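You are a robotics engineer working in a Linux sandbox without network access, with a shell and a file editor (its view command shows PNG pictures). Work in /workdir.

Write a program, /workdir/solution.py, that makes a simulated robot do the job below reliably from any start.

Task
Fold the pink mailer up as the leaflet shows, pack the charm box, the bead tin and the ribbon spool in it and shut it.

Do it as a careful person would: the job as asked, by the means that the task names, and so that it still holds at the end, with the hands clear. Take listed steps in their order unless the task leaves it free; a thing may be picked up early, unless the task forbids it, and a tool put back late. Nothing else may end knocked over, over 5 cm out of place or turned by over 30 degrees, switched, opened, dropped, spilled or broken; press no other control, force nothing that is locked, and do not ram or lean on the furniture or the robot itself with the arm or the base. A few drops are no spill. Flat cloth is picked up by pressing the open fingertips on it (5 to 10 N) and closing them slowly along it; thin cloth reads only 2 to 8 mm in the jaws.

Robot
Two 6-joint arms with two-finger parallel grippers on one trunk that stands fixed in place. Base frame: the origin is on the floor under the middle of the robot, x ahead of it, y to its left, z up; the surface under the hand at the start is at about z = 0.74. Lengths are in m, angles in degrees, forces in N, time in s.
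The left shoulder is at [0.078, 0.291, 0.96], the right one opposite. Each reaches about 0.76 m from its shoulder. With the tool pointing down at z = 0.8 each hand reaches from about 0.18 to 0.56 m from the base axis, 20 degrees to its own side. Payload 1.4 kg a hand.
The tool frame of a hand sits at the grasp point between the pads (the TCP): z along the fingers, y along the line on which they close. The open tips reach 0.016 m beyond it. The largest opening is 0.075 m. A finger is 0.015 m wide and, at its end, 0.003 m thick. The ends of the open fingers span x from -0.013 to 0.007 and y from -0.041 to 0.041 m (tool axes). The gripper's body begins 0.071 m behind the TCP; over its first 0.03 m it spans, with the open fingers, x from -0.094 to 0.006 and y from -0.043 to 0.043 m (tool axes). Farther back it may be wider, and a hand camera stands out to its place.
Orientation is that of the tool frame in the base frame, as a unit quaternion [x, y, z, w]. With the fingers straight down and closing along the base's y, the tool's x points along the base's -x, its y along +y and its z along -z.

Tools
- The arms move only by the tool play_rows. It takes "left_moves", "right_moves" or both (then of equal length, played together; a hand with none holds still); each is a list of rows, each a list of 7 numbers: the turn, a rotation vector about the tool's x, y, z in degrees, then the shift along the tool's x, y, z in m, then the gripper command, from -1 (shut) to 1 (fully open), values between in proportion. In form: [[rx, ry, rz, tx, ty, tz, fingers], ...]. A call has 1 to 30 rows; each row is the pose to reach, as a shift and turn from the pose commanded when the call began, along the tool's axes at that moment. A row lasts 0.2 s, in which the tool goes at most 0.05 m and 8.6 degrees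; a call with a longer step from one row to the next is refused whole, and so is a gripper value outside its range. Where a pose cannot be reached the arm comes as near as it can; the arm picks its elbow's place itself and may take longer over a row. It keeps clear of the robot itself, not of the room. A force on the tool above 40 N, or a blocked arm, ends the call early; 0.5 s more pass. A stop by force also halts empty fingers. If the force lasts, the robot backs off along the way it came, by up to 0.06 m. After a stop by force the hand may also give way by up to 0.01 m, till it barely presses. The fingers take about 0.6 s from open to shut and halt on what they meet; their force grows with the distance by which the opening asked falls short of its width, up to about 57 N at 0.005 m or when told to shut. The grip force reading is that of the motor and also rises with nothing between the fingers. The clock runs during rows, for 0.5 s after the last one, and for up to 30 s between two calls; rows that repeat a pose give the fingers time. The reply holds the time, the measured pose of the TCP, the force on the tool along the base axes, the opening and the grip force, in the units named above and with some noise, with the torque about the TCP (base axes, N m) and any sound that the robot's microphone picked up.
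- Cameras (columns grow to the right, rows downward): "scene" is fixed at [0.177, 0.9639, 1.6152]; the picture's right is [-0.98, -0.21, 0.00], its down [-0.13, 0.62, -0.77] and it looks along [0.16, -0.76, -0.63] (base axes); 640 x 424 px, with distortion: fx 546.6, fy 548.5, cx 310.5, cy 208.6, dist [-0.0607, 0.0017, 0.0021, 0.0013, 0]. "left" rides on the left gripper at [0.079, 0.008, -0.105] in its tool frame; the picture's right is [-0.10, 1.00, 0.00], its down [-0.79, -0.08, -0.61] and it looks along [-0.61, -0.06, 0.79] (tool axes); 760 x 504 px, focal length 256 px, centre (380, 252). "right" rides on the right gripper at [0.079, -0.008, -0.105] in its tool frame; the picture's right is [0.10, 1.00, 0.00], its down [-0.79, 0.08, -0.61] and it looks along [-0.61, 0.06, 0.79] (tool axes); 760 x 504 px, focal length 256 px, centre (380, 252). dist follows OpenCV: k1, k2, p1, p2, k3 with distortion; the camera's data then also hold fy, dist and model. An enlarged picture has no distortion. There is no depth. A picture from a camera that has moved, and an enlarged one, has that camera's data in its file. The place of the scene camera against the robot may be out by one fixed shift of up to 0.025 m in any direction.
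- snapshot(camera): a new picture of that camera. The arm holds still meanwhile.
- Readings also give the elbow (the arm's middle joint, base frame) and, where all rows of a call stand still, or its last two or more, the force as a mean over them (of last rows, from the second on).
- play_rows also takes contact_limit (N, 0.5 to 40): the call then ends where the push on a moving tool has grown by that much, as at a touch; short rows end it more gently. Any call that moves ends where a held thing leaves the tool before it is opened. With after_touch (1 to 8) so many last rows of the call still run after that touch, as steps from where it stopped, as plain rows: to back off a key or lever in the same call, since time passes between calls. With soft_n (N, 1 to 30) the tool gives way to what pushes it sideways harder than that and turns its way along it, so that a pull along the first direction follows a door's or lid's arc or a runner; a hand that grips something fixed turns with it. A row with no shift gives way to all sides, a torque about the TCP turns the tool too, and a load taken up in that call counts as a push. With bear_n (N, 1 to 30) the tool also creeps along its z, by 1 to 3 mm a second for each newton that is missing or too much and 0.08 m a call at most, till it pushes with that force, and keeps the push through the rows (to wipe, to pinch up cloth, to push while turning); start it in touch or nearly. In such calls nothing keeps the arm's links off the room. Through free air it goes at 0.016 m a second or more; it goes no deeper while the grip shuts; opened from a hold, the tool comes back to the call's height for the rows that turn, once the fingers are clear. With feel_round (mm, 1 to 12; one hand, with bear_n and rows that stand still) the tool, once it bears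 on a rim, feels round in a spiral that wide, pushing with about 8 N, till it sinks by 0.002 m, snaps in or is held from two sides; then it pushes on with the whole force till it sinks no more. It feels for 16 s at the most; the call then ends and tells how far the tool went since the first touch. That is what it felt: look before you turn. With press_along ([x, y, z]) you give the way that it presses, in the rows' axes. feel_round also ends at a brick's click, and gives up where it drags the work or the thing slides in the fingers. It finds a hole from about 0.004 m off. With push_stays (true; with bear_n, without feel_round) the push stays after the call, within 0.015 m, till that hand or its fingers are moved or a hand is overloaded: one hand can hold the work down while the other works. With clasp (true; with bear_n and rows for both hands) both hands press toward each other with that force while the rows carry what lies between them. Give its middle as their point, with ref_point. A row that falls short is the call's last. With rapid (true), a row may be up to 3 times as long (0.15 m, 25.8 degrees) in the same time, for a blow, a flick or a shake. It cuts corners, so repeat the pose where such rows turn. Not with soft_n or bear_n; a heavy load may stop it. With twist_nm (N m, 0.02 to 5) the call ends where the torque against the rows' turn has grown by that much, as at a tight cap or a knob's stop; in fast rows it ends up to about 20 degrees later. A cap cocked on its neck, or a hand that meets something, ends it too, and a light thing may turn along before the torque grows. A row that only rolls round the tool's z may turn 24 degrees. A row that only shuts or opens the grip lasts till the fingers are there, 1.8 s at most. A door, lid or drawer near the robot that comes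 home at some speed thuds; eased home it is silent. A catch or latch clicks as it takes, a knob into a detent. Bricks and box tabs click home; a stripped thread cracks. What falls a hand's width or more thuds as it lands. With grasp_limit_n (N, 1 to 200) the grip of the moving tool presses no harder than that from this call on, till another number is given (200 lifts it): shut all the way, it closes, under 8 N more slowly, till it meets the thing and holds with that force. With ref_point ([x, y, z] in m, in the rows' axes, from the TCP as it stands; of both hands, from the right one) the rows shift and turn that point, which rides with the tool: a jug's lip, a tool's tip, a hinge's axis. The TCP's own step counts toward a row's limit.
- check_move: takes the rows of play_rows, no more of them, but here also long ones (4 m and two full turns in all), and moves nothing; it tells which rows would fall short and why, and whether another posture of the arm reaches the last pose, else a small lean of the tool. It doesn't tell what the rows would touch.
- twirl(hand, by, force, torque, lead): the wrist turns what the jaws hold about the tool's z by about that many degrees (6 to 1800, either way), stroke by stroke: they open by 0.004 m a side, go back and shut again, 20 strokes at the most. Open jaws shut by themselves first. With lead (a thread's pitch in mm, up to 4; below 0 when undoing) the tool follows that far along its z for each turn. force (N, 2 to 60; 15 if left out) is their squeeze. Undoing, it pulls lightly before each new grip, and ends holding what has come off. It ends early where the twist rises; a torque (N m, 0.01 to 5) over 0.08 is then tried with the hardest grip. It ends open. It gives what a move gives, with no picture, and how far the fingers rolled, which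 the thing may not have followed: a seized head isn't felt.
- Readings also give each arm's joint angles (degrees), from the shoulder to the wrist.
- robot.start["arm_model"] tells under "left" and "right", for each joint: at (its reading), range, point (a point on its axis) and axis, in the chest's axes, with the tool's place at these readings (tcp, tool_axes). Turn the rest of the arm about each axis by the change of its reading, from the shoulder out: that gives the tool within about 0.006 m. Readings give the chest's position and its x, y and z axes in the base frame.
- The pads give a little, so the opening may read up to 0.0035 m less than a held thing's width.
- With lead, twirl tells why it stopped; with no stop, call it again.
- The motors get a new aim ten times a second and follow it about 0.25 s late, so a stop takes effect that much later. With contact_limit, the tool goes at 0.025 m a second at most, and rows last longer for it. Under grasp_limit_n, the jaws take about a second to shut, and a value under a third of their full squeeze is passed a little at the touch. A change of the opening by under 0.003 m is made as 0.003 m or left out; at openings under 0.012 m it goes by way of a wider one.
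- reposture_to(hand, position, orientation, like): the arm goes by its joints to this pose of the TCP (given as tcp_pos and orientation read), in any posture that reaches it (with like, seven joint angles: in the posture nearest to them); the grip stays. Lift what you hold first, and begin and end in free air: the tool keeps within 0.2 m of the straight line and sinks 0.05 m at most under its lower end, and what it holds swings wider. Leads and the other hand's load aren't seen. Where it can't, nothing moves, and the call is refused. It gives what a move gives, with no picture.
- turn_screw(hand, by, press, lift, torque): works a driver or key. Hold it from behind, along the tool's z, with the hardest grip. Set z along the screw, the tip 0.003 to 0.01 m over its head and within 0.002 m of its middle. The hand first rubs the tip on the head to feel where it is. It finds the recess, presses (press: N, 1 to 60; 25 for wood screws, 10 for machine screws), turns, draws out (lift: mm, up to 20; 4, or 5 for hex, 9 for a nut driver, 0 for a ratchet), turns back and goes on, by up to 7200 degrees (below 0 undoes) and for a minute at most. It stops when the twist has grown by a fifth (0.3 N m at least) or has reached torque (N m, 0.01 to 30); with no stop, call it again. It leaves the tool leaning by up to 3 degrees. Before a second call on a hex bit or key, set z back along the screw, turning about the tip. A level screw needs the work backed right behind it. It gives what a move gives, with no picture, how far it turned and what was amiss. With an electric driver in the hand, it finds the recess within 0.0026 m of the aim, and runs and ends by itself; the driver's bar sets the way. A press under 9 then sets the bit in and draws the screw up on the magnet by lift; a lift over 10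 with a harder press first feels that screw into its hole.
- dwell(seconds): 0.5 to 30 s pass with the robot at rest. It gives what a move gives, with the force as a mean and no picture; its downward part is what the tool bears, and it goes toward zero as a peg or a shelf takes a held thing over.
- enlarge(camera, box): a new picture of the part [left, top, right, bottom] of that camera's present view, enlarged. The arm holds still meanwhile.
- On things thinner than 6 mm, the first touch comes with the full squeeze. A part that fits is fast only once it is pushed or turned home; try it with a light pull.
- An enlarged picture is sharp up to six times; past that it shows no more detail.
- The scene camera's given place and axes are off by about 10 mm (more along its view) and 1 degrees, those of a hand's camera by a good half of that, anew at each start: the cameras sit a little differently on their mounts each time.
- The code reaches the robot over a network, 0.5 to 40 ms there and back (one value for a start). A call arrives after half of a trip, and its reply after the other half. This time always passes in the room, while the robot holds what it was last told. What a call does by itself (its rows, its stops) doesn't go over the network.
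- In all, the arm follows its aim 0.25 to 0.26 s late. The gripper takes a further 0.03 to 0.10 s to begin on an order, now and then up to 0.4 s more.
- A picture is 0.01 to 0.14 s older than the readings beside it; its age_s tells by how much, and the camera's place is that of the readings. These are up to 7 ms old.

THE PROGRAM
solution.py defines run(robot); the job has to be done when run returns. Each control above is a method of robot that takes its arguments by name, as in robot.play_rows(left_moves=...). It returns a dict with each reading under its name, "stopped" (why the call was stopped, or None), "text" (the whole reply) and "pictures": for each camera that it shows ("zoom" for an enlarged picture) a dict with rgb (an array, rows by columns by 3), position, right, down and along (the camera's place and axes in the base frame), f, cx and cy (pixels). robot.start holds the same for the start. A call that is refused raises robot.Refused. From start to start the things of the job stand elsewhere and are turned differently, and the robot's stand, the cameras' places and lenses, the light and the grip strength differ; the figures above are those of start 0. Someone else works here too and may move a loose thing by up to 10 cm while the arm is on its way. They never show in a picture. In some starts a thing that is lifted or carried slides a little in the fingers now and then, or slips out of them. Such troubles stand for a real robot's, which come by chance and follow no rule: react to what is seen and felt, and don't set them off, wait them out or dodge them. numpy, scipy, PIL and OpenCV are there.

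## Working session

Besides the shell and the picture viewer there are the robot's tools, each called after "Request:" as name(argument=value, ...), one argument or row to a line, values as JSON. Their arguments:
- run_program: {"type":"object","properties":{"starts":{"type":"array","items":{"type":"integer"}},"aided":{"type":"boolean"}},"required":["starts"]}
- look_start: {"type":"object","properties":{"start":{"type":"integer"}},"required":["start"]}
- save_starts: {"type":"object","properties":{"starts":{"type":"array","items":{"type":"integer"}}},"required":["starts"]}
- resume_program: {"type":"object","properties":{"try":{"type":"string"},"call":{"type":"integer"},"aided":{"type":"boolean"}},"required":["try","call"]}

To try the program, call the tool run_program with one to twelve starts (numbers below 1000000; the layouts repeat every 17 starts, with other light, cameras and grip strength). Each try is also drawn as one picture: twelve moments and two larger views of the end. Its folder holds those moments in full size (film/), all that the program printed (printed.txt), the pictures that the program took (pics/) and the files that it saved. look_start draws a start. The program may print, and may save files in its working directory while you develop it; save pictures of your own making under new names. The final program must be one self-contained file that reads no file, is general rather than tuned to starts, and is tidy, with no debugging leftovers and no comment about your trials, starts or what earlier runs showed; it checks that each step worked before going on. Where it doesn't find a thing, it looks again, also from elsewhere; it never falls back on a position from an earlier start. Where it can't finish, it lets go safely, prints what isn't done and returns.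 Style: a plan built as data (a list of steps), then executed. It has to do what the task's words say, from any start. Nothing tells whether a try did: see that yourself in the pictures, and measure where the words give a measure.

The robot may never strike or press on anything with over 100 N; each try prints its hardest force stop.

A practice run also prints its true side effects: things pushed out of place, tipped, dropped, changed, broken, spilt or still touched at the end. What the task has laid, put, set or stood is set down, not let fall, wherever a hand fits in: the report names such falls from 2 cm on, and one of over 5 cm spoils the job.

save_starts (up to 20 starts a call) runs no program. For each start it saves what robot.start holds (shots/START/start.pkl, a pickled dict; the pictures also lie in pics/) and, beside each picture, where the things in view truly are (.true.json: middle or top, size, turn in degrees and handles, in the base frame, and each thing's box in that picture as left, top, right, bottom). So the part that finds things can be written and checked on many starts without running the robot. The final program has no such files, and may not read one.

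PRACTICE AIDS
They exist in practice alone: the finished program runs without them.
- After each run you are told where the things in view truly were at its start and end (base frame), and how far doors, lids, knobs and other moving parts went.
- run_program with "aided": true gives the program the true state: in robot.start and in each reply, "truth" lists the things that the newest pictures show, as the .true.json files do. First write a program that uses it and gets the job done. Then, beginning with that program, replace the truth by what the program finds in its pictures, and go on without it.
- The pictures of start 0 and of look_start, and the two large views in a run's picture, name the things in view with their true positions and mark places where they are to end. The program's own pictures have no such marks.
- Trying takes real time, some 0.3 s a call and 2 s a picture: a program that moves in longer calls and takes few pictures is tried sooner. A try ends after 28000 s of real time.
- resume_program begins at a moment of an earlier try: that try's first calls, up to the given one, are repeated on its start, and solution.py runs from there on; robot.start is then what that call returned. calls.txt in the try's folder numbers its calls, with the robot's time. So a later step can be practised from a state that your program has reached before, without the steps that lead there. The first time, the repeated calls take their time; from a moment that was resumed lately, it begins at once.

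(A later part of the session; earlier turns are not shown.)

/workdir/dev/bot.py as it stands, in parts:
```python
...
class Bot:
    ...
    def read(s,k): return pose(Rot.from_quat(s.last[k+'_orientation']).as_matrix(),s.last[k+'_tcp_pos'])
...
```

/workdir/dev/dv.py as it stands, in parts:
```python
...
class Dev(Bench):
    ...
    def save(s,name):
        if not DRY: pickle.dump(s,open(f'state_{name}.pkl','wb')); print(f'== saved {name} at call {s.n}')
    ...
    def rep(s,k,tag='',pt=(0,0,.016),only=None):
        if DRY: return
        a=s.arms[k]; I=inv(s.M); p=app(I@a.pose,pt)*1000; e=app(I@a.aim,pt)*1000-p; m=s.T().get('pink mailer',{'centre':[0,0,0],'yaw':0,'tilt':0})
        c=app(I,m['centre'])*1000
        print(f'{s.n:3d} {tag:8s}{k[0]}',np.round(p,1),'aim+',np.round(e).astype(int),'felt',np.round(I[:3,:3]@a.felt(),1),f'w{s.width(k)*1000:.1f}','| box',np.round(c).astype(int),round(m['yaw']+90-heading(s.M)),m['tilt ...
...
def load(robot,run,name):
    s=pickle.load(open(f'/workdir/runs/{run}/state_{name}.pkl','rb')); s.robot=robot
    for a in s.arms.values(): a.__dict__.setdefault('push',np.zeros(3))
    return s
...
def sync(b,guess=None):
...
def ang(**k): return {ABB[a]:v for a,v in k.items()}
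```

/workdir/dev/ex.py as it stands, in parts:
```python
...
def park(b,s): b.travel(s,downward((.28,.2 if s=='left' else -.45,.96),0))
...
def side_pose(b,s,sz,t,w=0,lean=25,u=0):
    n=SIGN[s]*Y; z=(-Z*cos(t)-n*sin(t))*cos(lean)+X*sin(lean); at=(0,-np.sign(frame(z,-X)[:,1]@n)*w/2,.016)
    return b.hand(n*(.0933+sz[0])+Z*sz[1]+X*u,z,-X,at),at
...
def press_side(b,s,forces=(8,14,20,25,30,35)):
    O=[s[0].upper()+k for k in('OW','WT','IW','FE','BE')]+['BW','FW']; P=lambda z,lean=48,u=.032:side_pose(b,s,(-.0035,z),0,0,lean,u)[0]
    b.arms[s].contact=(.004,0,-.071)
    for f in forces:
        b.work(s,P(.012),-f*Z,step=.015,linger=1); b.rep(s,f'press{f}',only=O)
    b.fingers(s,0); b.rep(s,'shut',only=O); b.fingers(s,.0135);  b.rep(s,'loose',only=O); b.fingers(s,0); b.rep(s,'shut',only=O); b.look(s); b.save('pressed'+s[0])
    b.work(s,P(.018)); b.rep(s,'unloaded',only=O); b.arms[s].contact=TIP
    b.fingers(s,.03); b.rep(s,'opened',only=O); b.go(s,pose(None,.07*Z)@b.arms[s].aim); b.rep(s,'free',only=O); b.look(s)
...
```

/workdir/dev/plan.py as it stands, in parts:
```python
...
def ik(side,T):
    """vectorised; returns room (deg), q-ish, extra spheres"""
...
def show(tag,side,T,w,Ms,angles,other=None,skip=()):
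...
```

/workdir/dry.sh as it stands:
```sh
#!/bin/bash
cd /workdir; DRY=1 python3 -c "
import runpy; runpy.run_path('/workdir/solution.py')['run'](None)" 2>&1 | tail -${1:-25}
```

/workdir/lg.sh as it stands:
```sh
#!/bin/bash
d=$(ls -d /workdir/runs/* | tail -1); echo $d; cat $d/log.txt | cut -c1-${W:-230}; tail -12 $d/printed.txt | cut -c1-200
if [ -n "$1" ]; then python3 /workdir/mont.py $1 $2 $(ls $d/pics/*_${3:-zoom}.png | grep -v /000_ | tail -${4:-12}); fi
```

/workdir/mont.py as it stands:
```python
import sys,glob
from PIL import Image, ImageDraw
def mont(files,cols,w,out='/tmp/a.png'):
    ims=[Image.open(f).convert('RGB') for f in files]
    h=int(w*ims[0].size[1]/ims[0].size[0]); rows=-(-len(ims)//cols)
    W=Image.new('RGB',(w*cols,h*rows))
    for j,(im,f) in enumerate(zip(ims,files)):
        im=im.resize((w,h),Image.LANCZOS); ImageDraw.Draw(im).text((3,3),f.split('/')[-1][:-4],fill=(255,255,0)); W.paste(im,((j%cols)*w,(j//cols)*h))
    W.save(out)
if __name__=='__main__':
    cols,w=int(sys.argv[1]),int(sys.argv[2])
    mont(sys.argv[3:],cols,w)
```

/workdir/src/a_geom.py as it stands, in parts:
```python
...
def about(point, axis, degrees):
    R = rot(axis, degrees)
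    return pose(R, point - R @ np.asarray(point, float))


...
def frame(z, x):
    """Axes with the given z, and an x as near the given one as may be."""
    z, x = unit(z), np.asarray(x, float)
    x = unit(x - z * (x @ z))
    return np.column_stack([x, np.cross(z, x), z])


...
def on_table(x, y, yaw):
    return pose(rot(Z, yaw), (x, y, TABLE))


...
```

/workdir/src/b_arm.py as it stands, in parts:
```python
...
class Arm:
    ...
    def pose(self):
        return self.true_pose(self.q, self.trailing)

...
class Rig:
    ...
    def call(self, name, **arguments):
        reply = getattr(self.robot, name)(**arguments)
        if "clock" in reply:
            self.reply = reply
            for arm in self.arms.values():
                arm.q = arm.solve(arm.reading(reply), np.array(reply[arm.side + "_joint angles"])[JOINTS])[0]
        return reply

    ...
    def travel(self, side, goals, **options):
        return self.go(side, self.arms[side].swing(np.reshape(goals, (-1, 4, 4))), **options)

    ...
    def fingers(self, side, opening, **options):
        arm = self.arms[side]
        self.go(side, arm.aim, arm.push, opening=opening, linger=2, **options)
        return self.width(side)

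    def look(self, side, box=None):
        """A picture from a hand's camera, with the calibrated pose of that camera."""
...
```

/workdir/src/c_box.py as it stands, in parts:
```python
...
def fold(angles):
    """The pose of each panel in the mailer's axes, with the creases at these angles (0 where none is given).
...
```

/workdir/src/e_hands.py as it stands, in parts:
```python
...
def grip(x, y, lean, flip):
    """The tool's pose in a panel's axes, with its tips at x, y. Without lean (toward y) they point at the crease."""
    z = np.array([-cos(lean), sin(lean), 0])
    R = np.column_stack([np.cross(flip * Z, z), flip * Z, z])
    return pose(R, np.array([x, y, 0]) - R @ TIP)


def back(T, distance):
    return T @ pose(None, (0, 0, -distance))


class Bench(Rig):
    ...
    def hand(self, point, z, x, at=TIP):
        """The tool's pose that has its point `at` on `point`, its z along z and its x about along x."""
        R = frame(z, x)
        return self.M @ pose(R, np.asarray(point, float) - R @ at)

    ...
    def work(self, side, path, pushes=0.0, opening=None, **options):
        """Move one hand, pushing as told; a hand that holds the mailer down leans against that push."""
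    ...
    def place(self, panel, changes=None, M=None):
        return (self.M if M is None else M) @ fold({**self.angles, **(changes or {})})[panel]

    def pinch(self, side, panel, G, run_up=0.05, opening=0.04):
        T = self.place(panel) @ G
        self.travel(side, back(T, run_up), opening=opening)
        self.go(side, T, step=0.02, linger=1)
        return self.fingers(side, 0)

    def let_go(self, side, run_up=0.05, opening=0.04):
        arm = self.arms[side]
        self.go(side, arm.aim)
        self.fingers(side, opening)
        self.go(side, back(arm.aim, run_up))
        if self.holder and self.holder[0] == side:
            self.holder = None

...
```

```bash
cd /workdir; ./lg.sh
```

```text
/workdir/runs/061_start3
519 loose   r [3.9 -84.4 16.3] aim+ [-2 6 -2] felt [-2.2 1.5 1.6] w22.1 | box [5 4 2] 1 0 BW=91 FW=88 RBE=90 RFE=90 RIW=113 ROW=90 RWT=53
521 moved   r [20.4 -94.2 14.5] aim+ [15 11 11] felt [2 2.8 -0.4] w22.4 | box [14 -3 3] 6 1 BW=91 FW=88 RBE=90 RFE=90 RIW=117 ROW=90 RWT=55
523 touch   r [28.6 -94.3 16] aim+ [7 11 0] felt [7.1 3.7 -9.9] w22.4 | box [18 -2 3] 7 1 BW=91 RBE=90 RFE=90 RIW=117 ROW=90 RWT=56
== saved touch at call 523
525 press5  r [28.9 -95 14.8] aim+ [7 12 -2] felt [9.8 4.4 -18.6] w22.4 | box [18 -2 3] 8 1 BW=91 RBE=90 RFE=90 RIW=117 ROW=90 RWT=57
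527 press10 r [29 -96.5 13.8] aim+ [7 13 -3] felt [11.6 5.1 -26.3] w22.4 | box [19 -1 3] 8 1 BW=91 RBE=90 RFE=90 RIW=116 ROW=90 RWT=59
529 press14 r [27.5 -97.1 10.3] aim+ [8 14 -1] felt [11.8 5.1 -30.7] w22.4 | box [19 -1 3] 8 1 BW=91 RBE=90 RFE=90 RIW=115 ROW=90 RWT=60
531 press18 r [27.4 -98.5 8.8] aim+ [8 15 -1] felt [12.2 5.6 -35.2] w22.4 | box [19 -2 3] 8 1 BW=91 RBE=90 RFE=90 RIW=114 ROW=90 RWT=61
    ! 533 stopped in row 3 (right hand): the force on the tool passed its limit at 40 N (the readings are from after the stop); the commanded pose is now the measured one
533 press21 r [34.4 -100.6 17] aim+ [0 0 0] felt [0 0 0] w22.1 | box [22 -3 2] 8 0 BW=91 RBE=90 RFE=90 RIW=116 ROW=90 RWT=59
534 dwell   r [34.6 -100.1 17] aim+ [0 0 0] felt [-0.3 -0.1 0.5] w22.1 | box [22 -3 2] 8 0 BW=91 RBE=90 RFE=90 RIW=116 ROW=90 RWT=59
534 p       l [70.3 82.5 42] aim+ [-12 -8 0] felt [-2.9 -1.7 -1] w0.0 | box [22 -3 2] 8 0 BW=91 RBE=90 RFE=90 RIW=116 ROW=90 RWT=59
== saved pressed at call 534
536 0.016   r [29.3 -97.1 7.8] aim+ [7 11 -1] felt [13.9 4.8 -40.3] w15.4 | box [24 -1 1] 7 0 BW=91 RBE=90 RFE=90 RIW=119 ROW=90 RWT=61
    ! 538 stopped in row 1 (right hand): the force on the tool passed its limit at 42 N (the readings are from after the stop); the commanded pose is now the measured one
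538 0.0125  r [36.4 -97.2 16.9] aim+ [0 0 0] felt [0 0 0] w13.4 | box [28 0 1] 6 0 BW=91 RBE=90 RFE=90 RIW=119 ROW=90 RWT=61
540 0       r [31.1 -90.8 8.2] aim+ [5 1 -1] felt [9 2.3 -32.3] w9.0 | box [31 4 1] 4 0 BW=91 RBE=90 RFE=90 RIW=120 ROW=90 RWT=60
544 opened  r [35.9 -88.2 15.9] aim+ [0 -1 0] felt [-0.9 -0.4 2] w44.8 | box [31 -6 1] 5 0 FW=87 RBE=90 RFE=90 RIW=100 ROW=87 RWT=46
```

```bash
cd /workdir; cat > /tmp/t.py <<'E'
import sys; sys.path.insert(0,'/workdir/dev')
from plan import *
Ms=[on_table(.36,-.195,0),on_table(.41,-.17,0)]
for s in SIDES:
  g=SIGN[s]
  for A in (ang(BW=82,LID=-22,FW=88),ang(BW=90,LID=-15,FW=88)):
    for lean in (15,30,45,60):
      for flip in (1,-1):
        T=fold(A)[s+' lid wing']@grip(-.012,0,g*lean,flip)
        if ik(s,(Ms[0]@T)[None])[0][0]>-3: show(f'{s[0]}{A["back wall"]} {lean} {flip}',s,T,0,Ms,A,skip=('lid',s+' lid wing'))
E
python3 /tmp/t.py
```

```text
l82 15 -1z[-0.13 -0.97 -0.22] x[-0.48 0.26 -0.84] room [11 7] q [63 66 -2 -68 4] TF:15@50
l82 30 -1z[-0.25 -0.87 -0.43] x[-0.43 0.5 -0.75] room [15 -30] q [82 14 62 -62 32] TF:6@62
l90 15 -1z[-0.07 -0.97 -0.25] x[-0.25 0.26 -0.93] room [17 13] q [53 84 -14 -62 14] TF:15@50
l90 30 -1z[-0.13 -0.87 -0.48] x[-0.22 0.5 -0.84] room [24 20] q [57 61 29 -55 34] TF:6@62
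l90 45 -1z[-0.18 -0.71 -0.68] x[-0.18 0.71 -0.68] room [13 -30] q [77 14 71 -44 43] TF:-1@73
r90 30 -1z[-0.13 0.87 -0.48] x[0.22 0.5 0.84] room [2 -2] q [67 59 90 53 65] 
r90 45 1 z[-0.18 0.71 -0.68] x[-0.18 -0.71 -0.68] room [5 -2] q [56 53 90 44 -96] TF:-1@73
r90 45 -1z[-0.18 0.71 -0.68] x[0.18 0.71 0.68] room [8 2] q [61 60 86 41 74] 
r90 60 1 z[-0.22 0.5 -0.84] x[-0.13 -0.87 -0.48] room [8 0] q [55 51 88 30 -89] TF:-3@128
r90 60 -1z[-0.22 0.5 -0.84] x[0.13 0.87 0.48] room [10 3] q [57 58 85 27 81] TF:11@50
```

```bash
cd /workdir; cat > solution.py <<'E'
import sys,time; sys.path.insert(0,'/workdir/dev')
from ex import *
@guarded
def run(robot):
    b=load(robot,'058_start3','alone'); b.call('dwell',seconds=0.5); sync(b); s='right'; k='left'; O=[s[0].upper()+k for k in('OW','WT','IW','FE','BE')]+['BW','FW','LID']
    G=grip(-.012,0,20,-1); T=b.place('left lid wing')@G
    b.travel(k,pose(None,b.vec((-.03,0,.02)))@back(T,.12),opening=.04); print(b.pinch(k,'left lid wing',G,.085)); b.rep(k,'pinch',only=O)
    b.fingers(s,.018,grasp_limit_n=200); b.rep(s,'loose',only=O)
    b.go(k,b.place('left lid wing',ang(BW=91,LID=-18))@G,-5*Z,step=.015,linger=1); b.rep(k,'bw',only=O); b.save('lidheld')
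    b.fingers(s,.034); b.rep(s,'open',only=O); sync(b)
    P=lambda z,w,lean=48,u=.036:side_pose(b,s,(.001-w/2,z),0,0,lean,u)[0]
    b.go(s,[P(.03,.034,48,0),P(.03,.034)],step=.015); b.rep(s,'moved',only=O); sync(b)
    b.go(s,P(.024,.02),opening=.02,step=.01,linger=2); b.rep(s,'w20',only=O)
    b.go(s,P(.016,.02),step=.01); b.rep(s,'touch',only=O); b.save('touch')
    for f in (5,10,14,18):
        b.go(s,P(.015-f*.0003,.02),-f*Z,step=.015,linger=3); b.rep(s,f'press{f}',only=O)
    b.call('dwell',seconds=4); b.rep(s,'dwell',only=O); b.save('pressed')
    for w in (.015,.0125,0):
        b.go(s,P(.01,max(w,.01)),-16*Z,opening=w,linger=3); b.rep(s,f'{w}',only=O)
    b.go(s,P(.016,.01)); b.fingers(s,.045); b.rep(s,'opened',only=O); b.look(s)
E
./dry.sh
```

```text
   dry 506 line [7] roomL:1@0r17
   dry 508 line [7] roomL:3@0r0
   dry 510 line [7] roomL:4@0r0
0.0403
```

Request:
resume_program(
  try="058_start3",
  call=503,
  aided=true,
)

```text
start 3: the program ran to its end; ended at 526 s after 41 calls; force stops 0; side effects: order box lid is still touched; order box left dust is still touched; order box right inner is still touched; order box right roll is still touched; picture: runs/062_start3/film.png
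truly, at the start (base frame, m): pink mailer middle [0.344, -0.135, 0.741], turned -83.0 degrees; charm box middle [0.335, 0.172, 0.752], turned -99.0 degrees; pink mailer inside top [0.348, -0.134, 0.743], turned -83.0 degrees; bead tin middle [0.422, 0.152, 0.752], turned -113.0 degrees; ribbon spool middle [0.51, 0.132, 0.752], turned -88.0 degrees; pink mailer front wall middle [0.255, -0.146, 0.741], turned to 0.0 degrees (shut 90.0, open 0.0); order tray middle [0.422, 0.152, 0.744], turned -103.0 degrees; pink mailer left outer wall middle [0.329, -0.01, 0.741], turned to -0.0 degrees (shut 90.0, open 0.0); pink mailer left front ear middle [0.242, -0.03, 0.741], turned to -0.0 degrees (shut 90.0, open 0.0); pink mailer back wall middle [0.434, -0.123, 0.741], turned to -0.0 degrees (shut 90.0, open 0.0); pink mailer left inner wall middle [0.321, 0.058, 0.741], turned to 0.0 degrees (shut 90.0, open 0.0); pink mailer right outer wall middle [0.36, -0.259, 0.741], turned to -0.0 degrees (shut 90.0, open 0.0); pink mailer right front ear middle [0.27, -0.261, 0.741], turned to -0.0 degrees (shut 90.0, open 0.0); pink mailer left wall top middle [0.325, 0.024, 0.741], turned to 0.0 degrees (shut 90.0, open 0.0); pink mailer left back ear middle [0.419, -0.008, 0.741], turned to 0.0 degrees (shut 90.0, open 0.0); pink mailer right back ear middle [0.447, -0.239, 0.741], turned to 0.0 degrees (shut 90.0, open 0.0)
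truly, at the end (base frame, m): pink mailer middle [0.426, -0.16, 0.741], turned -88.0 degrees; charm box middle [0.335, 0.172, 0.752], turned -99.0 degrees; pink mailer inside top [0.43, -0.16, 0.743], turned -88.0 degrees; bead tin middle [0.422, 0.152, 0.752], turned -113.0 degrees; ribbon spool middle [0.51, 0.132, 0.752], turned -88.0 degrees; pink mailer right back ear middle [0.461, -0.249, 0.771], turned to 89.5 degrees (shut 90.0, open 0.0); pink mailer left lid wing middle [0.497, -0.053, 0.86], turned to -1.1 degrees (shut 90.0, open 0.0); pink mailer right outer wall middle [0.429, -0.255, 0.773], turned to 88.0 degrees (shut 90.0, open 0.0); pink mailer right inner wall middle [0.428, -0.236, 0.78], turned to 92.1 degrees (shut 90.0, open 0.0); pink mailer right wall top middle [0.429, -0.253, 0.806], turned to 63.0 degrees (shut 90.0, open 0.0); pink mailer right front ear middle [0.394, -0.251, 0.773], turned to 89.6 degrees (shut 90.0, open 0.0); pink mailer lid middle [0.5, -0.158, 0.86], turned to -17.9 degrees (shut 90.0, open 0.0); pink mailer back wall middle [0.484, -0.158, 0.773], turned to 91.4 degrees (shut 90.0, open 0.0); pink mailer left back ear middle [0.456, -0.074, 0.771], turned to 100.7 degrees (shut 90.0, open 0.0); pink mailer right lid wing middle [0.503, -0.263, 0.86], turned to 0.1 degrees (shut 90.0, open 0.0); pink mailer front wall middle [0.365, -0.162, 0.773], turned to 86.4 degrees (shut 90.0, open 0.0)
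truly, parts that move: pink mailer front wall turns from 90 (shut) to 0 (open) degrees: 0 at the start, 0 to 88.9 on the way, 86.4 at the end; pink mailer left outer wall turns from 90 (shut) to 0 (open) degrees: -0 at the start, -0 to -0 on the way, -0 at the end; pink mailer left front ear turns from 90 (shut) to 0 (open) degrees: -0 at the start, -0 to 91.6 on the way, 91.6 at the end; pink mailer back wall turns from 90 (shut) to 0 (open) degrees: -0 at the start, -0 to 91.4 on the way, 91.4 at the end; pink mailer left inner wall turns from 90 (shut) to 0 (open) degrees: 0 at the start, 0 to 0 on the way, 0 at the end; pink mailer right outer wall turns from 90 (shut) to 0 (open) degrees: -0 at the start, -0 to 90.4 on the way, 88 at the end; pink mailer right front ear turns from 90 (shut) to 0 (open) degrees: -0 at the start, -0 to 90.1 on the way, 89.6 at the end; pink mailer left wall top turns from 90 (shut) to 0 (open) degrees: 0 at the start, 0 to 0 on the way, 0 at the end
```

```bash
cd /workdir; ./lg.sh
```

```text
/workdir/runs/062_start3
0.0022
512 pinch   l [92.4 70.6 106.6] aim+ [1 0 3] felt [0.7 0.1 1.1] w2.2 | box [5 5 2] 0 0 BW=82 FW=89 LID=-22 RBE=90 RFE=90 RIW=119 ROW=90 RWT=60
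514 loose   r [4.5 -89.1 17.4] aim+ [0 1 0] felt [-1.4 0 3] w18.2 | box [6 4 2] 1 0 BW=82 FW=88 LID=-22 RBE=90 RFE=90 RIW=117 ROW=90 RWT=55
516 bw      l [73.8 70.8 110] aim+ [0 0 5] felt [0.2 0.4 -4] w2.2 | box [6 3 2] 1 0 BW=90 FW=88 LID=-17 RBE=90 RFE=90 RIW=116 ROW=90 RWT=54
== saved lidheld at call 516
518 open    r [4.7 -88.3 17.5] aim+ [0 0 0] felt [-1.5 -0.2 3.3] w34.2 | box [6 3 2] 1 0 BW=90 FW=88 LID=-17 RBE=90 RFE=90 RIW=111 ROW=89 RWT=51
520 moved   r [25.6 -78.4 22.3] aim+ [10 1 8] felt [0.9 0 0.5] w34.2 | box [6 6 2] 1 0 BW=90 FW=87 LID=-18 RBE=90 RFE=90 RIW=107 ROW=88 RWT=47
522 w20     r [28.5 -84.8 19.7] aim+ [7 0 4] felt [2.6 0.3 -2.3] w19.6 | box [6 5 1] 1 0 BW=91 FW=87 LID=-18 RBE=90 RFE=90 RIW=116 ROW=90 RWT=52
524 touch   r [35.4 -84.8 20.7] aim+ [0 0 -5] felt [5.3 1 -7.5] w19.6 | box [10 5 1] 1 0 BW=91 FW=87 LID=-18 RBE=90 RFE=90 RIW=109 ROW=90 RWT=60
== saved touch at call 524
526 press5  r [35.6 -85.2 19.4] aim+ [0 1 -6] felt [6.7 1.3 -14.2] w19.6 | box [10 5 1] 2 0 BW=91 FW=87 LID=-18 RBE=90 RFE=90 RIW=105 ROW=89 RWT=64
528 press10 r [35.3 -85.8 18.4] aim+ [1 1 -6] felt [7 1.5 -20] w19.6 | box [10 5 2] 2 0 BW=91 FW=87 LID=-18 RBE=90 RFE=90 RIW=101 ROW=89 RWT=68
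530 press14 r [35.2 -85.7 16.7] aim+ [1 1 -6] felt [7.2 1.4 -24.4] w19.6 | box [10 5 2] 2 0 BW=91 FW=87 LID=-18 RBE=90 RFE=90 RIW=95 ROW=89 RWT=74
532 press18 r [33 -86.3 12.4] aim+ [3 2 -3] felt [6.1 1.4 -26.6] w19.6 | box [10 5 1] 2 0 BW=91 FW=87 LID=-18 RBE=90 RFE=90 RIW=95 ROW=89 RWT=75
533 dwell   r [33.1 -86.3 12.4] aim+ [3 2 -3] felt [6.1 1.4 -26.4] w19.6 | box [11 5 1] 2 0 BW=91 FW=87 LID=-18 RBE=90 RFE=90 RIW=94 ROW=89 RWT=75
== saved pressed at call 533
535 0.015   r [33.7 -87.3 13.7] aim+ [2 0 -4] felt [7 1.1 -25.5] w16.8 | box [11 5 1] 2 0 BW=91 FW=87 LID=-18 RBE=90 RFE=90 RIW=97 ROW=89 RWT=75
537 0.0125  r [34.4 -87.6 15.1] aim+ [1 0 -5] felt [7.4 0.9 -25.8] w15.7 | box [11 5 1] 2 0 BW=91 FW=87 LID=-18 RBE=90 RFE=90 RIW=99 ROW=89 RWT=74
539 0       r [33.7 -90.3 14.1] aim+ [2 1 -4] felt [6.7 1.2 -25] w8.7 | box [11 5 1] 2 0 BW=91 FW=86 LID=-18 RBE=90 RFE=90 RIW=111 ROW=90 RWT=69
543 opened  r [38.8 -85 22] aim+ [-3 -4 -6] felt [3 -0.3 -6.1] w44.8 | box [11 5 1] 2 0 BW=91 FW=86 LID=-18 RBE=90 RFE=90 RIW=92 ROW=88 RWT=63
```

```bash
cd /workdir; cut -c1-190 runs/045_start3/log.txt; grep -h -E "FW=1[0-9][0-9]" runs/0[0-4]*/log.txt | cut -c1-170 | tail -12
```

```text
160 pivot   r [101.9 -18.1   0.3] aim+ [3 3 3] F [  1.   -0.4 -21.5] felt [  0.6   0.8 -20.6] w0.0 | box [ 6  9 18] 0 16 BW=16
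164 under   l [-100.4   62.5   12.2] aim+ [ 2 -2  4] F [ 1.3 -0.9 -0.4] felt [0.  0.1 0.4] w0.0 | box [ 7  8 18] 0 16 BW=16 ROW=2
166 28 0.6  l [-90.5  61.2  59.3] aim+ [-3 -1 -3] F [-0.4  1.8  1.3] felt [-0.  -0.1  0.7] w0.0 | box [10  9 27] 0 26 BW=25 ROW=2
168 38 0.6  l [-75.1  62.1  91.7] aim+ [ 1 -2  1] F [0.7 1.  0.3] felt [-0.3  0.2  1. ] w0.0 | box [14  9 36] 0 35 BW=35 FW=2 ROW=2
170 46 2.0  l [-56.3  60.7 110.5] aim+ [ 4 -1  7] F [ 2.2 -0.7  0.7] felt [ 2.3 -0.7  0.5] w0.0 | box [20  9 43] 0 44 BW=43 FW=2 ROW=2
172 58 1.7  l [-29.8  59.6 136. ] aim+ [-1  0 -1] F [1.6 0.1 2.5] felt [ 1.3 -0.2  1.2] w0.0 | box [31  9 51] 0 57 BW=56 FW=3 ROW=2
174 70 0.0  l [ -0.3  59.  154.7] aim+ [ 0  1 -4] F [ 0.8 -0.2  0.7] felt [-0.6  0.6  1.3] w0.0 | box [42  8 57] 0 69 BW=69 FW=3 ROW=2
176 80 1.6  l [ 28.8  57.  157.6] aim+ [3 3 3] F [ 1.5 -0.6  0.2] felt [ 1.7 -0.3 -0.6] w0.0 | box [52  8 60] 0 79 BW=79 FW=3
178 92 1.4  l [ 59.   57.9 164.4] aim+ [ 1  2 -2] F [ 1.7 -0.8  0.2] felt [1.4 0.1 0. ] w0.0 | box [63  8 60] 0 90 BW=90 FW=3
180 102 1.8 l [ 86.8  58.  162.1] aim+ [ 1  2 -2] F [ 2.5  0.1 -0.3] felt [ 1.7 -0.  -0.5] w0.0 | box [73  8 60] 0 100 BW=99 FW=3 LOW=2 ROW=2
181 top     l [ 87.   58.  162.3] aim+ [ 1  2 -2] F [ 2.5 -0.3 -0.1] felt [ 1.5  0.  -0.4] w0.0 | box [73  8 60] 0 100 BW=100 FW=3 LOW=2 ROW=2
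185 back    l [-111.4  179.3  227.7] aim+ [0 1 1] F [0.3 0.9 1.1] felt [-2.3  0.6  0.4] w0.0 | box [26  9 48] 0 51 BW=51
187 free    r [101.5 -16.1 161.4] aim+ [ 1 -1  1] F [1.5 0.2 1.4] felt [-0.   0.1 -1. ] w0.0 | box [23  7 46] 1 48 BW=48
== saved tipped at call 189
200 pinch   r [-42.8  55.2 112.1] aim+ [ 1 -1  2] F [ 0.2  0.4 -0.4] felt [-0.7 -0.7  0.7] w2.2 | box [23  7 46] 1 48 BW=47
202 down    r [-70.   52.2  30.3] aim+ [-1  3  2] F [-0.1  0.5 -1.5] felt [-0.1  0.6 -4.5] w2.2 | box [2 4 2] 1 0 BW=44 FW=66
204 100     r [-52.1  51.8  32.3] aim+ [-1  3  2] F [ 0.2 -0.3 -3.2] felt [-0.2 -0.7 -1.7] w2.2 | box [2 4 2] 1 0 BW=44 FW=98
206 140     r [-31.9  52.9  21.3] aim+ [-2  2  1] F [ 0.2  2.1 -7.4] felt [-0.6  0.2 -5.9] w2.2 | box [2 4 1] 0 0 BW=44 FW=138 LFE=-3 RFE=-3
208 148     r [-27.8  58.5  18.9] aim+ [-3 -4  0] F [  1.4   3.8 -13.2] felt [-0.1  0.2 -6.2] w2.8 | box [2 9 2] 0 0 BW=44 FW=144 LFE=-11 RFE=-11
209 held    r [-27.2  58.4  17. ] aim+ [-4 -3  2] F [ -0.2   0.8 -10.1] felt [-0.6  0.1 -7.4] w2.2 | box [2 9 1] 0 0 BW=44 FW=146 LFE=-24 RFE=-24
218 free    r [-63.3  20.7  95. ] aim+ [-2  1  1] F [ 0.4 -1.3  0.1] felt [-0.1 -0.2  0.6] w40.3 | box [3 5 2] 0 0 BW=44 FW=85 LFE=-10 RFE=-10
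== saved fw at call 218
228 hold    l [-65.3  58.4  29. ] aim+ [2 1 4] F [-1.9 -1.5 -8.1] felt [ 0.2 -0.  -9.9] w2.2 | box [-2  6  2] 1 0 BW=44 FW=80 LFE=-10 RFE=-10
234 lid     r [162.9 -65.  102.1] aim+ [-1  0 -1] F [-1.1  0.4 -0.1] felt [ 0.2 -0.   0.2] w2.2 | box [-2  6  2] 1 0 BW=44 FW=80 LFE=-10 RFE=-10
== saved lidpinch at call 234
236 55      r [140.5 -67.1 118.8] aim+ [1 2 0] F [-2.1 -2.5  0.7] felt [-3.6  0.7 -2.6] w2.2 | box [-4  6  2] 1 0 BW=55 FW=80 LFE=-10 RFE=-10
238 70      r [107.  -66.7 135.1] aim+ [1 2 1] F [-3.1  1.2 -1.6] felt [-3.5  1.2 -5.1] w2.2 | box [-3  7  2] 1 0 BW=70 FW=80 LFE=-10 RFE=-10
240 85      r [ 70.2 -67.8 142.6] aim+ [1 3 1] F [-2.6 -0.  -1.6] felt [-2.7  0.9 -5.3] w2.2 | box [-3  7  2] 1 0 BW=84 FW=80 LFE=-10 RFE=-10
242 100     r [ 31.1 -68.5 140.2] aim+ [3 3 2] F [-0.9  2.4 -3.5] felt [-2.1  0.3 -5.2] w2.2 | box [-3  7  1] 1 0 BW=100 FW=80 LFE=-10
244 115     r [ 18.3 -68.9 136.4] aim+ [0 4 1] F [ -0.5   4.2 -12.4] felt [ -2.6   1.8 -11.3] w2.2 | box [-3  7  1] 1 0 BW=110 FW=80 LFE=-10 LID=-8 RFE=-10
246 130     r [  5.  -68.9 129.4] aim+ [ 0  4 -1] F [  0.5   1.  -14.3] felt [ -1.4   3.6 -16.2] w2.2 | box [-3  7  1] 1 0 BW=124 FW=80 LFE=-10 LID=-22 RFE=-10
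248 146     r [ -6.4 -70.1 116.8] aim+ [-1  5 -1] F [  1.5   1.5 -18.7] felt [ -0.4   4.4 -21.1] w2.2 | box [-3  7  1] 1 0 BW=138 FW=80 LBE=-3 LFE=-10 LID=-36 RBE=-3 RFE=-10
249 held    r [ -9.6 -70.4 112. ] aim+ [2 5 4] F [  2.1   3.1 -15.5] felt [ -0.    2.3 -17.7] w2.2 | box [-3  7  1] 1 0 BW=146 FW=80 LBE=-23 LFE=-10 LID=-45 RBE=-23 RFE=-10
252 back    r [ 90.4 -66.3 138.7] aim+ [3 1 0] F [-0.2 -0.4  0.9] felt [ 0.3  0.2 -0.1] w2.2 | box [-3  7  2] 1 0 BW=89 FW=80 LBE=-9 LFE=-10 LID=-21 RBE=-9 RFE=-10
258 free    r [ 117.7 -109.7  200.1] aim+ [1 1 1] F [ 0.4 -0.6  1.1] felt [-0.6  0.5 -1.3] w40.0 | box [-3  7  2] 1 0 BW=82 FW=80 LBE=-9 LFE=-10 LID=-21 RFE=-10
== saved bw at call 259
224 82 1.1  r [ 92.  -93.9 127.8] aim+ [2 1 1] F [-2.2  1.8  0.9] felt [-0.9  0.4  0.5] w0.0 | box [-3 58 26] -11 24 BW=28 FW=110 LFE=-7 RFE=-8 RLW=6
194 held    l [-27.4  57.2  25.3] aim+ [ 1 -1 -5] F [ 7.5 -1.1 -9.5] felt [  8.1  -1.5 -10.3] w0.0 | box [2 8 1] 0 0 BW=16 FW=144 LFE=-21 RFE=-21
216 46 0.7  r [ 167.6 -112.3   78.9] aim+ [-2  8  3] F [-2.2  0.8  1. ] felt [-0.8  2.4 -0.9] w0.0 | box [ 1  8 15] 1 13 BW=24 FW=100 LFE=-8 LOW=3 RLW=5
218 56 0.9  r [ 153.6 -110.5   98.1] aim+ [-5  8  2] F [-3.3  2.4  1.2] felt [-0.7  3.3 -1.2] w0.0 | box [ 1  8 18] 1 16 BW=27 FW=103 LFE=-8 LOW=4 RLW=8
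220 62 1.7  r [ 140.3 -109.   111.2] aim+ [-7 10  1] F [-3.3  2.3  1. ] felt [-1.4  4.1 -1.7] w0.0 | box [ 1  8 19] 1 18 BW=31 FW=104 LFE=-8 LOW=4 LID=3 RLW=12
222 70 2.3  r [ 122.5 -104.4  118.5] aim+ [-3  7  1] F [-2.4  3.1  0.6] felt [-1.5  3.7 -0.9] w0.0 | box [ 0  8 24] 2 22 BW=33 FW=108 LFE=-8 LOW=4 LID=3 RLW=14
224 80 2.7  r [ 98.5 -97.9 126.4] aim+ [1 4 1] F [-2.7  2.2 -1.3] felt [-2.1  2.4 -0.1] w0.0 | box [-1  9 26] 2 25 BW=35 FW=111 LFE=-8 LOW=5 LID=4 RLW=29
226 90 3.0  r [ 69.5 -92.7 131.8] aim+ [2 3 1] F [-1.9  2.8  0.2] felt [-2.2  2.6 -0.7] w0.0 | box [-5  9 33] 2 32 BW=37 FW=119 LFE=-8 LOW=6 LID=3 RLW=30
228 96 2.6  r [ 44.8 -92.4 126.9] aim+ [9 3 6] F [-1.8  2.2  0.2] felt [-1.7  2.7 -0.8] w0.0 | box [-6  9 34] 2 34 BW=28 FW=120 LFE=-8 LOW=6 LID=2 RLW=22
206 140     r [-31.9  52.9  21.3] aim+ [-2  2  1] F [ 0.2  2.1 -7.4] felt [-0.6  0.2 -5.9] w2.2 | box [2 4 1] 0 0 BW=44 FW=138 LFE=-3 RFE=-3
208 148     r [-27.8  58.5  18.9] aim+ [-3 -4  0] F [  1.4   3.8 -13.2] felt [-0.1  0.2 -6.2] w2.8 | box [2 9 2] 0 0 BW=44 FW=144 LFE=-11 RFE=-11
209 held    r [-27.2  58.4  17. ] aim+ [-4 -3  2] F [ -0.2   0.8 -10.1] felt [-0.6  0.1 -7.4] w2.2 | box [2 9 1] 0 0 BW=44 FW=146 LFE=-24 RFE=-24
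```

```bash
cd /workdir; cat >> dev/ex.py <<'E'
def lid_holder(b,k='left',force=8):
    G=grip(-.012,0,20,-1); T=b.place('left lid wing')@G
    b.travel(k,pose(None,b.vec((-.03,0,.02)))@back(T,.12),opening=.04); b.pinch(k,'left lid wing',G,.085); b.rep(k,'pinch')
    b.angles.update(ang(BW=91,LID=-18)); b.go(k,b.place('left lid wing')@G,-force*Z,step=.015,linger=1); b.rep(k,'bw'); b.G=G
def raise_side2(b,s,lift=.028):
    o,f=b.holder; n=SIGN[s]*Y; S=lambda *a,**k:side_pose(b,s,*a,**k)[0]; H=b.arms[o].aim
    b.travel(s,[S((.16,.1),45),S((.155,.03),50)],opening=0)
    b.go(o,H,0*Z); b.go(o,b.M@pose(None,lift*Z)@about(-n*.093,X,4*SIGN[s])@inv(b.M)@H,step=.015); b.rep(o,'lifted')
    b.go(s,[S((.15,.008),50),S((.105,.008),50)],step=.02); b.rep(s,'under')
    b.go(o,H,step=.015); b.go(o,H,-f*Z); b.rep(o,'down')
    for As in((15,30,45,60),(75,88)):
        b.work(s,[S((.1*cos(a-5),.1*sin(a-5)),np.interp(a,(40,90),(50,35))) for a in As],[1.2*(Z*cos(a)-n*sin(a)) for a in As],step=.02); b.rep(s,f'up{As[-1]}')
ROLL=((12,8,15,35,22,-5,-2),(36,12,14,35,22,-5,-5.5),(62,15,13,30,22,-3.5,-9),(85,20,13,24,22,-1,-11.5),(90,40,16,16,22,0,-11),(90,60,20,8,20,0,-9),(90,76,24,2,15,0,-8),(90,88,30,0,11,0,-6))
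def roll_pose(b,s,wt,iw,r,t,w,ow=90,lean=22):
    n=SIGN[s]*Y; z=(-Z*cos(t)-n*sin(t))*cos(lean)+X*sin(lean); at=(.007,-np.sign(frame(z,-X)[:,1]@n)*w/2000,.016)
    P=fold({s+' outer wall':ow,s+' wall top':wt,s+' inner wall':iw})[s+' inner wall']
    return b.hand(app(P,(r/1000,0,-.0015)),z,-X,at),at
def roll2(b,s,table=ROLL):
    n=SIGN[s]*Y; O=[s[0].upper()+k for k in('OW','WT','IW','FE','BE')]+['BW','FW']
    T,at=roll_pose(b,s,3,3,17,35,22,ow=78); b.work(s,T,-1.5*n,opening=.022,linger=1,step=.015); b.rep(s,'open',at,O)
    for wt,iw,r,t,w,fn,fz in table:
        T,at=roll_pose(b,s,wt,iw,r,t,w); b.work(s,T,fn*n+fz*Z,opening=w/1000,step=.015); b.rep(s,f'{wt},{iw}',at,O)
E
cat > solution.py <<'E'
import sys,time; sys.path.insert(0,'/workdir/dev')
from ex import *
@guarded
def run(robot):
    b=load(robot,'051_start3','backup'); b.call('dwell',seconds=0.5); sync(b); s='right'
    b.go(s,b.place('front wall',ang(FW=91))@b.G,-8*Z); b.rep(s,'fw91')
    lid_holder(b); b.let_go(s,.07); b.holder='left',8; park(b,s); sync(b); b.rep(s,'free'); b.save('lidheld')
    raise_side2(b,s); sync(b); b.save('raised')
    roll2(b,s); b.save('rolled'); b.call('dwell',seconds=1); b.rep(s,'dwell')
    b.go(s,b.arms[s].aim); b.fingers(s,.045); b.rep(s,'opened'); b.go(s,pose(None,.06*Z)@b.arms[s].aim); b.rep(s,'free'); b.look(s)
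E
./dry.sh
```

```text
   dry 409 line [7] roomL:2@0r13
   dry 411 line [7] roomL:4@0r0
```

Request:
resume_program(
  try="051_start3",
  call=404,
  aided=true,
)

```text
start 3: the program ran to its end; ended at 467 s after 63 calls; force stops 0; side effects: order box lid is still touched; order box left dust is still touched; order box right inner is still touched; picture: runs/063_start3/film.png
truly, at the start (base frame, m): pink mailer middle [0.344, -0.135, 0.741], turned -83.0 degrees; charm box middle [0.335, 0.172, 0.752], turned -99.0 degrees; pink mailer inside top [0.348, -0.134, 0.743], turned -83.0 degrees; bead tin middle [0.422, 0.152, 0.752], turned -113.0 degrees; ribbon spool middle [0.51, 0.132, 0.752], turned -88.0 degrees; pink mailer front wall middle [0.255, -0.146, 0.741], turned to 0.0 degrees (shut 90.0, open 0.0); order tray middle [0.422, 0.152, 0.744], turned -103.0 degrees; pink mailer left outer wall middle [0.329, -0.01, 0.741], turned to -0.0 degrees (shut 90.0, open 0.0); pink mailer left front ear middle [0.242, -0.03, 0.741], turned to -0.0 degrees (shut 90.0, open 0.0); pink mailer back wall middle [0.434, -0.123, 0.741], turned to -0.0 degrees (shut 90.0, open 0.0); pink mailer left inner wall middle [0.321, 0.058, 0.741], turned to 0.0 degrees (shut 90.0, open 0.0); pink mailer right outer wall middle [0.36, -0.259, 0.741], turned to -0.0 degrees (shut 90.0, open 0.0); pink mailer right front ear middle [0.27, -0.261, 0.741], turned to -0.0 degrees (shut 90.0, open 0.0); pink mailer left wall top middle [0.325, 0.024, 0.741], turned to 0.0 degrees (shut 90.0, open 0.0); pink mailer left back ear middle [0.419, -0.008, 0.741], turned to 0.0 degrees (shut 90.0, open 0.0); pink mailer right back ear middle [0.447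, -0.239, 0.741], turned to 0.0 degrees (shut 90.0, open 0.0)
truly, at the end (base frame, m): pink mailer middle [0.375, -0.188, 0.741], turned -90.0 degrees; charm box middle [0.335, 0.172, 0.752], turned -99.0 degrees; pink mailer inside top [0.379, -0.188, 0.743], turned -90.0 degrees; bead tin middle [0.422, 0.152, 0.752], turned -113.0 degrees; ribbon spool middle [0.51, 0.132, 0.752], turned -88.0 degrees; pink mailer left lid wing middle [0.448, -0.083, 0.86], turned to 1.6 degrees (shut 90.0, open 0.0); pink mailer right inner wall middle [0.375, -0.296, 0.825], turned to 30.7 degrees (shut 90.0, open 0.0); pink mailer right wall top middle [0.375, -0.316, 0.798], turned to 41.4 degrees (shut 90.0, open 0.0); pink mailer right lid wing middle [0.45, -0.293, 0.86], turned to 0.1 degrees (shut 90.0, open 0.0); pink mailer lid middle [0.449, -0.188, 0.859], turned to -18.6 degrees (shut 90.0, open 0.0); pink mailer right back ear middle [0.407, -0.277, 0.771], turned to 92.7 degrees (shut 90.0, open 0.0); pink mailer right front ear middle [0.341, -0.278, 0.773], turned to 90.7 degrees (shut 90.0, open 0.0); pink mailer right outer wall middle [0.375, -0.299, 0.768], turned to 56.9 degrees (shut 90.0, open 0.0); pink mailer left back ear middle [0.407, -0.103, 0.771], turned to 100.7 degrees (shut 90.0, open 0.0); pink mailer tuck flap middle [0.474, -0.188, 0.941], turned to 0.0 degrees (shut 90.0, open 0.0); pink mailer back wall middle [0.433, -0.188, 0.773], turned to 91.5 degrees (shut 90.0, open 0.0)
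truly, parts that move: pink mailer front wall turns from 90 (shut) to 0 (open) degrees: 0 at the start, 0 to 91.4 on the way, 87.2 at the end; pink mailer left outer wall turns from 90 (shut) to 0 (open) degrees: -0 at the start, -0 to 1.3 on the way, 0.7 at the end; pink mailer left front ear turns from 90 (shut) to 0 (open) degrees: -0 at the start, -0 to 100.8 on the way, 100.7 at the end; pink mailer back wall turns from 90 (shut) to 0 (open) degrees: -0 at the start, -0 to 92.3 on the way, 91.5 at the end; pink mailer left inner wall turns from 90 (shut) to 0 (open) degrees: 0 at the start, 0 to 0.1 on the way, 0.1 at the end; pink mailer right outer wall turns from 90 (shut) to 0 (open) degrees: -0 at the start, -0 to 90.6 on the way, 56.9 at the end; pink mailer right front ear turns from 90 (shut) to 0 (open) degrees: -0 at the start, -0 to 99 on the way, 90.7 at the end; pink mailer left wall top turns from 90 (shut) to 0 (open) degrees: 0 at the start, 0 to 0 on the way, 0 at the end
```

```bash
cd /workdir; ./lg.sh
```

```text
/workdir/runs/063_start3
407 fw91    r [-59.2 -62.7 32] aim+ [1 3 1] felt [0 0.3 -7.2] w2.2 | box [5 6 1] 1 0 BW=81 FW=91 LBE=101 LFE=101 RBE=97 RFE=99
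415 pinch   l [99.8 70.7 110.3] aim+ [-3 0 -2] felt [-0.2 0 -0.4] w2.2 | box [5 6 1] 1 0 BW=80 FW=91 LBE=101 LFE=101 LID=-22 RBE=97 RFE=99
417 bw      l [72.7 71.1 114.3] aim+ [1 -1 1] felt [-0 0.5 -8.1] w2.2 | box [5 6 1] 1 0 BW=92 FW=91 LBE=101 LFE=101 LLW=2 LID=-20 RBE=97 RFE=99
425 free    r [-76.4 -255.6 203.2] aim+ [0 0 1] felt [0.3 0.1 0.8] w40.3 | box [5 6 1] 1 0 BW=92 FW=88 LBE=101 LFE=101 LLW=2 LID=-20 RBE=97 RFE=98
== saved lidheld at call 425
431 lifted  l [71.6 77.7 137.5] aim+ [2 1 7] felt [-0.2 0.8 1.1] w2.2 | box [4 5 16] 2 8 BW=83 LBE=101 LFE=101 LID=-19 RFE=98
433 under   r [4.5 -212 6.1] aim+ [-5 14 2] felt [0.7 4 -2.1] w0.0 | box [11 13 14] 3 8 BW=83 LBE=101 LFE=101 LID=-20 RBE=97 RFE=98 ROW=2
437 down    l [79.8 78.7 114.2] aim+ [-6 -8 1] felt [0.3 -3.6 -8.6] w2.2 | box [14 13 1] 1 0 BW=92 LBE=101 LFE=101 LLW=2 LID=-20 RBE=97 RFE=98 RIW=4 ROW=5 RWT=4
439 up60    r [1.4 -151.8 82.9] aim+ [-2 1 -1] felt [-0.4 1.4 -0.1] w0.0 | box [14 13 1] 1 0 BW=92 LBE=101 LFE=101 LLW=2 LID=-20 RBE=97 RFE=98 RIW=6 ROW=47 RWT=11
441 up88    r [0 -104.6 100.7] aim+ [0 -1 -1] felt [-0.2 1.5 -1.5] w0.0 | box [14 13 1] 1 0 BW=92 LBE=101 LFE=101 LLW=2 LID=-20 RBE=97 RFE=98 RIW=6 ROW=77 RWT=10
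== saved raised at call 441
443 open    r [-3.6 -107.7 88.6] aim+ [3 -3 -2] felt [0.5 1.6 -1.8] w21.8 | box [5 4 2] 1 0 BW=92 RBE=97 RFE=98 RIW=4 ROW=81 RWT=8
445 12,8    r [-6.7 -86.1 85.2] aim+ [7 -2 1] felt [0.7 5.1 -2.8] w21.6 | box [4 1 1] 1 0 BW=92 FW=87 RBE=97 RFE=98 RIW=11 ROW=91 RWT=21
447 36,12   r [-6.7 -78.8 78.6] aim+ [7 -1 2] felt [0.5 4.3 -4.1] w21.8 | box [4 1 1] 1 0 BW=92 FW=87 RBE=97 RFE=98 RIW=11 ROW=91 RWT=43
449 62,15   r [-6.8 -77.2 74.5] aim+ [7 2 -2] felt [2.8 6.2 -13.2] w22.1 | box [4 1 1] 1 0 BW=92 FW=87 RBE=97 RFE=98 RIW=11 ROW=91 RWT=52
451 85,20   r [-6.9 -77.4 70.1] aim+ [7 4 -7] felt [4.2 4.7 -18.9] w22.1 | box [4 1 1] 1 0 BW=92 FW=87 RBE=97 RFE=98 RIW=11 ROW=91 RWT=60
453 90,40   r [-6.9 -76.3 67] aim+ [7 3 -12] felt [6 4 -23.9] w22.1 | box [4 1 1] 1 0 BW=92 FW=87 RBE=97 RFE=98 RIW=17 ROW=91 RWT=63
455 90,60   r [-7.2 -77.8 63] aim+ [7 3 -15] felt [7.3 3.1 -26.5] w19.6 | box [4 1 1] 1 0 BW=92 FW=87 RBE=97 RFE=98 RIW=30 ROW=90 RWT=65
457 90,76   r [-8.1 -82.4 57.8] aim+ [8 3 -16] felt [7.9 1.8 -27.3] w16.0 | box [4 1 1] 1 0 BW=92 FW=87 RBE=97 RFE=98 RIW=43 ROW=90 RWT=66
459 90,88   r [-8.1 -85.7 56.6] aim+ [8 2 -22] felt [10.3 1.3 -31.6] w13.2 | box [4 1 1] 1 0 BW=91 FW=87 RBE=97 RFE=98 RIW=53 ROW=90 RWT=67
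== saved rolled at call 459
460 dwell   r [-1.6 -91.5 59.2] aim+ [8 2 -22] felt [10.2 1.3 -31.3] w13.2 | box [4 1 1] 1 0 BW=91 FW=87 LBE=101 LLW=2 LID=-18 RBE=97 RFE=98 RIW=53 ROW=90 RWT=68
464 opened  r [9.1 -87.6 39.9] aim+ [-3 -2 -3] felt [0.7 -0.4 -2.4] w44.8 | box [4 1 1] 1 0 BW=91 FW=87 LBE=101 LLW=2 LID=-18 RBE=94 RFE=91 RIW=61 ROW=87 RWT=75
466 free    r [5.5 -88.8 97.9] aim+ [0 -1 -1] felt [0.3 -0.2 -0.8] w44.8 | box [4 1 1] 1 0 BW=92 FW=87 LBE=101 LLW=2 LID=-19 RBE=93 RFE=91 RIW=31 ROW=58 RWT=42
```

```bash
cd /workdir; python3 - <<'E'
s=open('dev/ex.py').read()
s=s.replace("""b.go(s,[S((.15,.008),50),S((.105,.008),50)],step=.02); b.rep(s,'under')
    b.go(o,H,step=.015); b.go(o,H,-f*Z); b.rep(o,'down')
    for As in((15,30,45,60),(75,88)):
        b.work(s,[S((.1*cos(a-5),.1*sin(a-5)),""","""b.go(s,[S((.15,.007),55),S((.118,.007),55)],step=.02); b.rep(s,'under')
    b.go(o,H,step=.015); b.go(o,H,-f*Z); b.rep(o,'down')
    for As in((15,30,45,60),(75,88)):
        b.work(s,[S(np.interp(a,(10,60),(.116,.1))*np.array((cos(a-5),sin(a-5))),""")
s=s.replace("ROLL=((12,8,15,35,22,-5,-2),(36,12,14,35,22,-5,-5.5),(62,15,13,30,22,-3.5,-9),(85,20,13,24,22,-1,-11.5),(90,40,16,16,22,0,-11),(90,60,20,8,20,0,-9),(90,76,24,2,15,0,-8),(90,88,30,0,11,0,-6))",
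"ROLL=((12,8,15,35,34,-5,-2),(36,12,14,35,34,-5,-5.5),(62,15,13,32,34,-3.5,-9),(85,20,13,28,34,-1,-11.5),(90,40,16,20,28,0,-11),(90,60,20,10,22,0,-9),(90,76,24,2,16,0,-8),(90,88,30,0,11,0,-6))")
s=s.replace("roll_pose(b,s,3,3,17,35,22,ow=78); b.work(s,T,-1.5*n,opening=.022","roll_pose(b,s,3,3,17,35,34,ow=78); b.work(s,T,-1.5*n,opening=.034")
open('dev/ex.py','w').write(s)
E
cat > solution.py <<'E'
import sys,time; sys.path.insert(0,'/workdir/dev')
from ex import *
@guarded
def run(robot):
    b=load(robot,'063_start3','lidheld'); b.call('dwell',seconds=0.5); sync(b); s='right'
    raise_side2(b,s); sync(b); b.save('raised')
    roll2(b,s); b.save('rolled'); b.call('dwell',seconds=1); b.rep(s,'dwell')
    b.go(s,b.arms[s].aim); b.fingers(s,.045); b.rep(s,'opened'); b.go(s,pose(None,.06*Z)@b.arms[s].aim); b.rep(s,'free'); b.look(s)
E
./dry.sh
```

```text
(no output)
```

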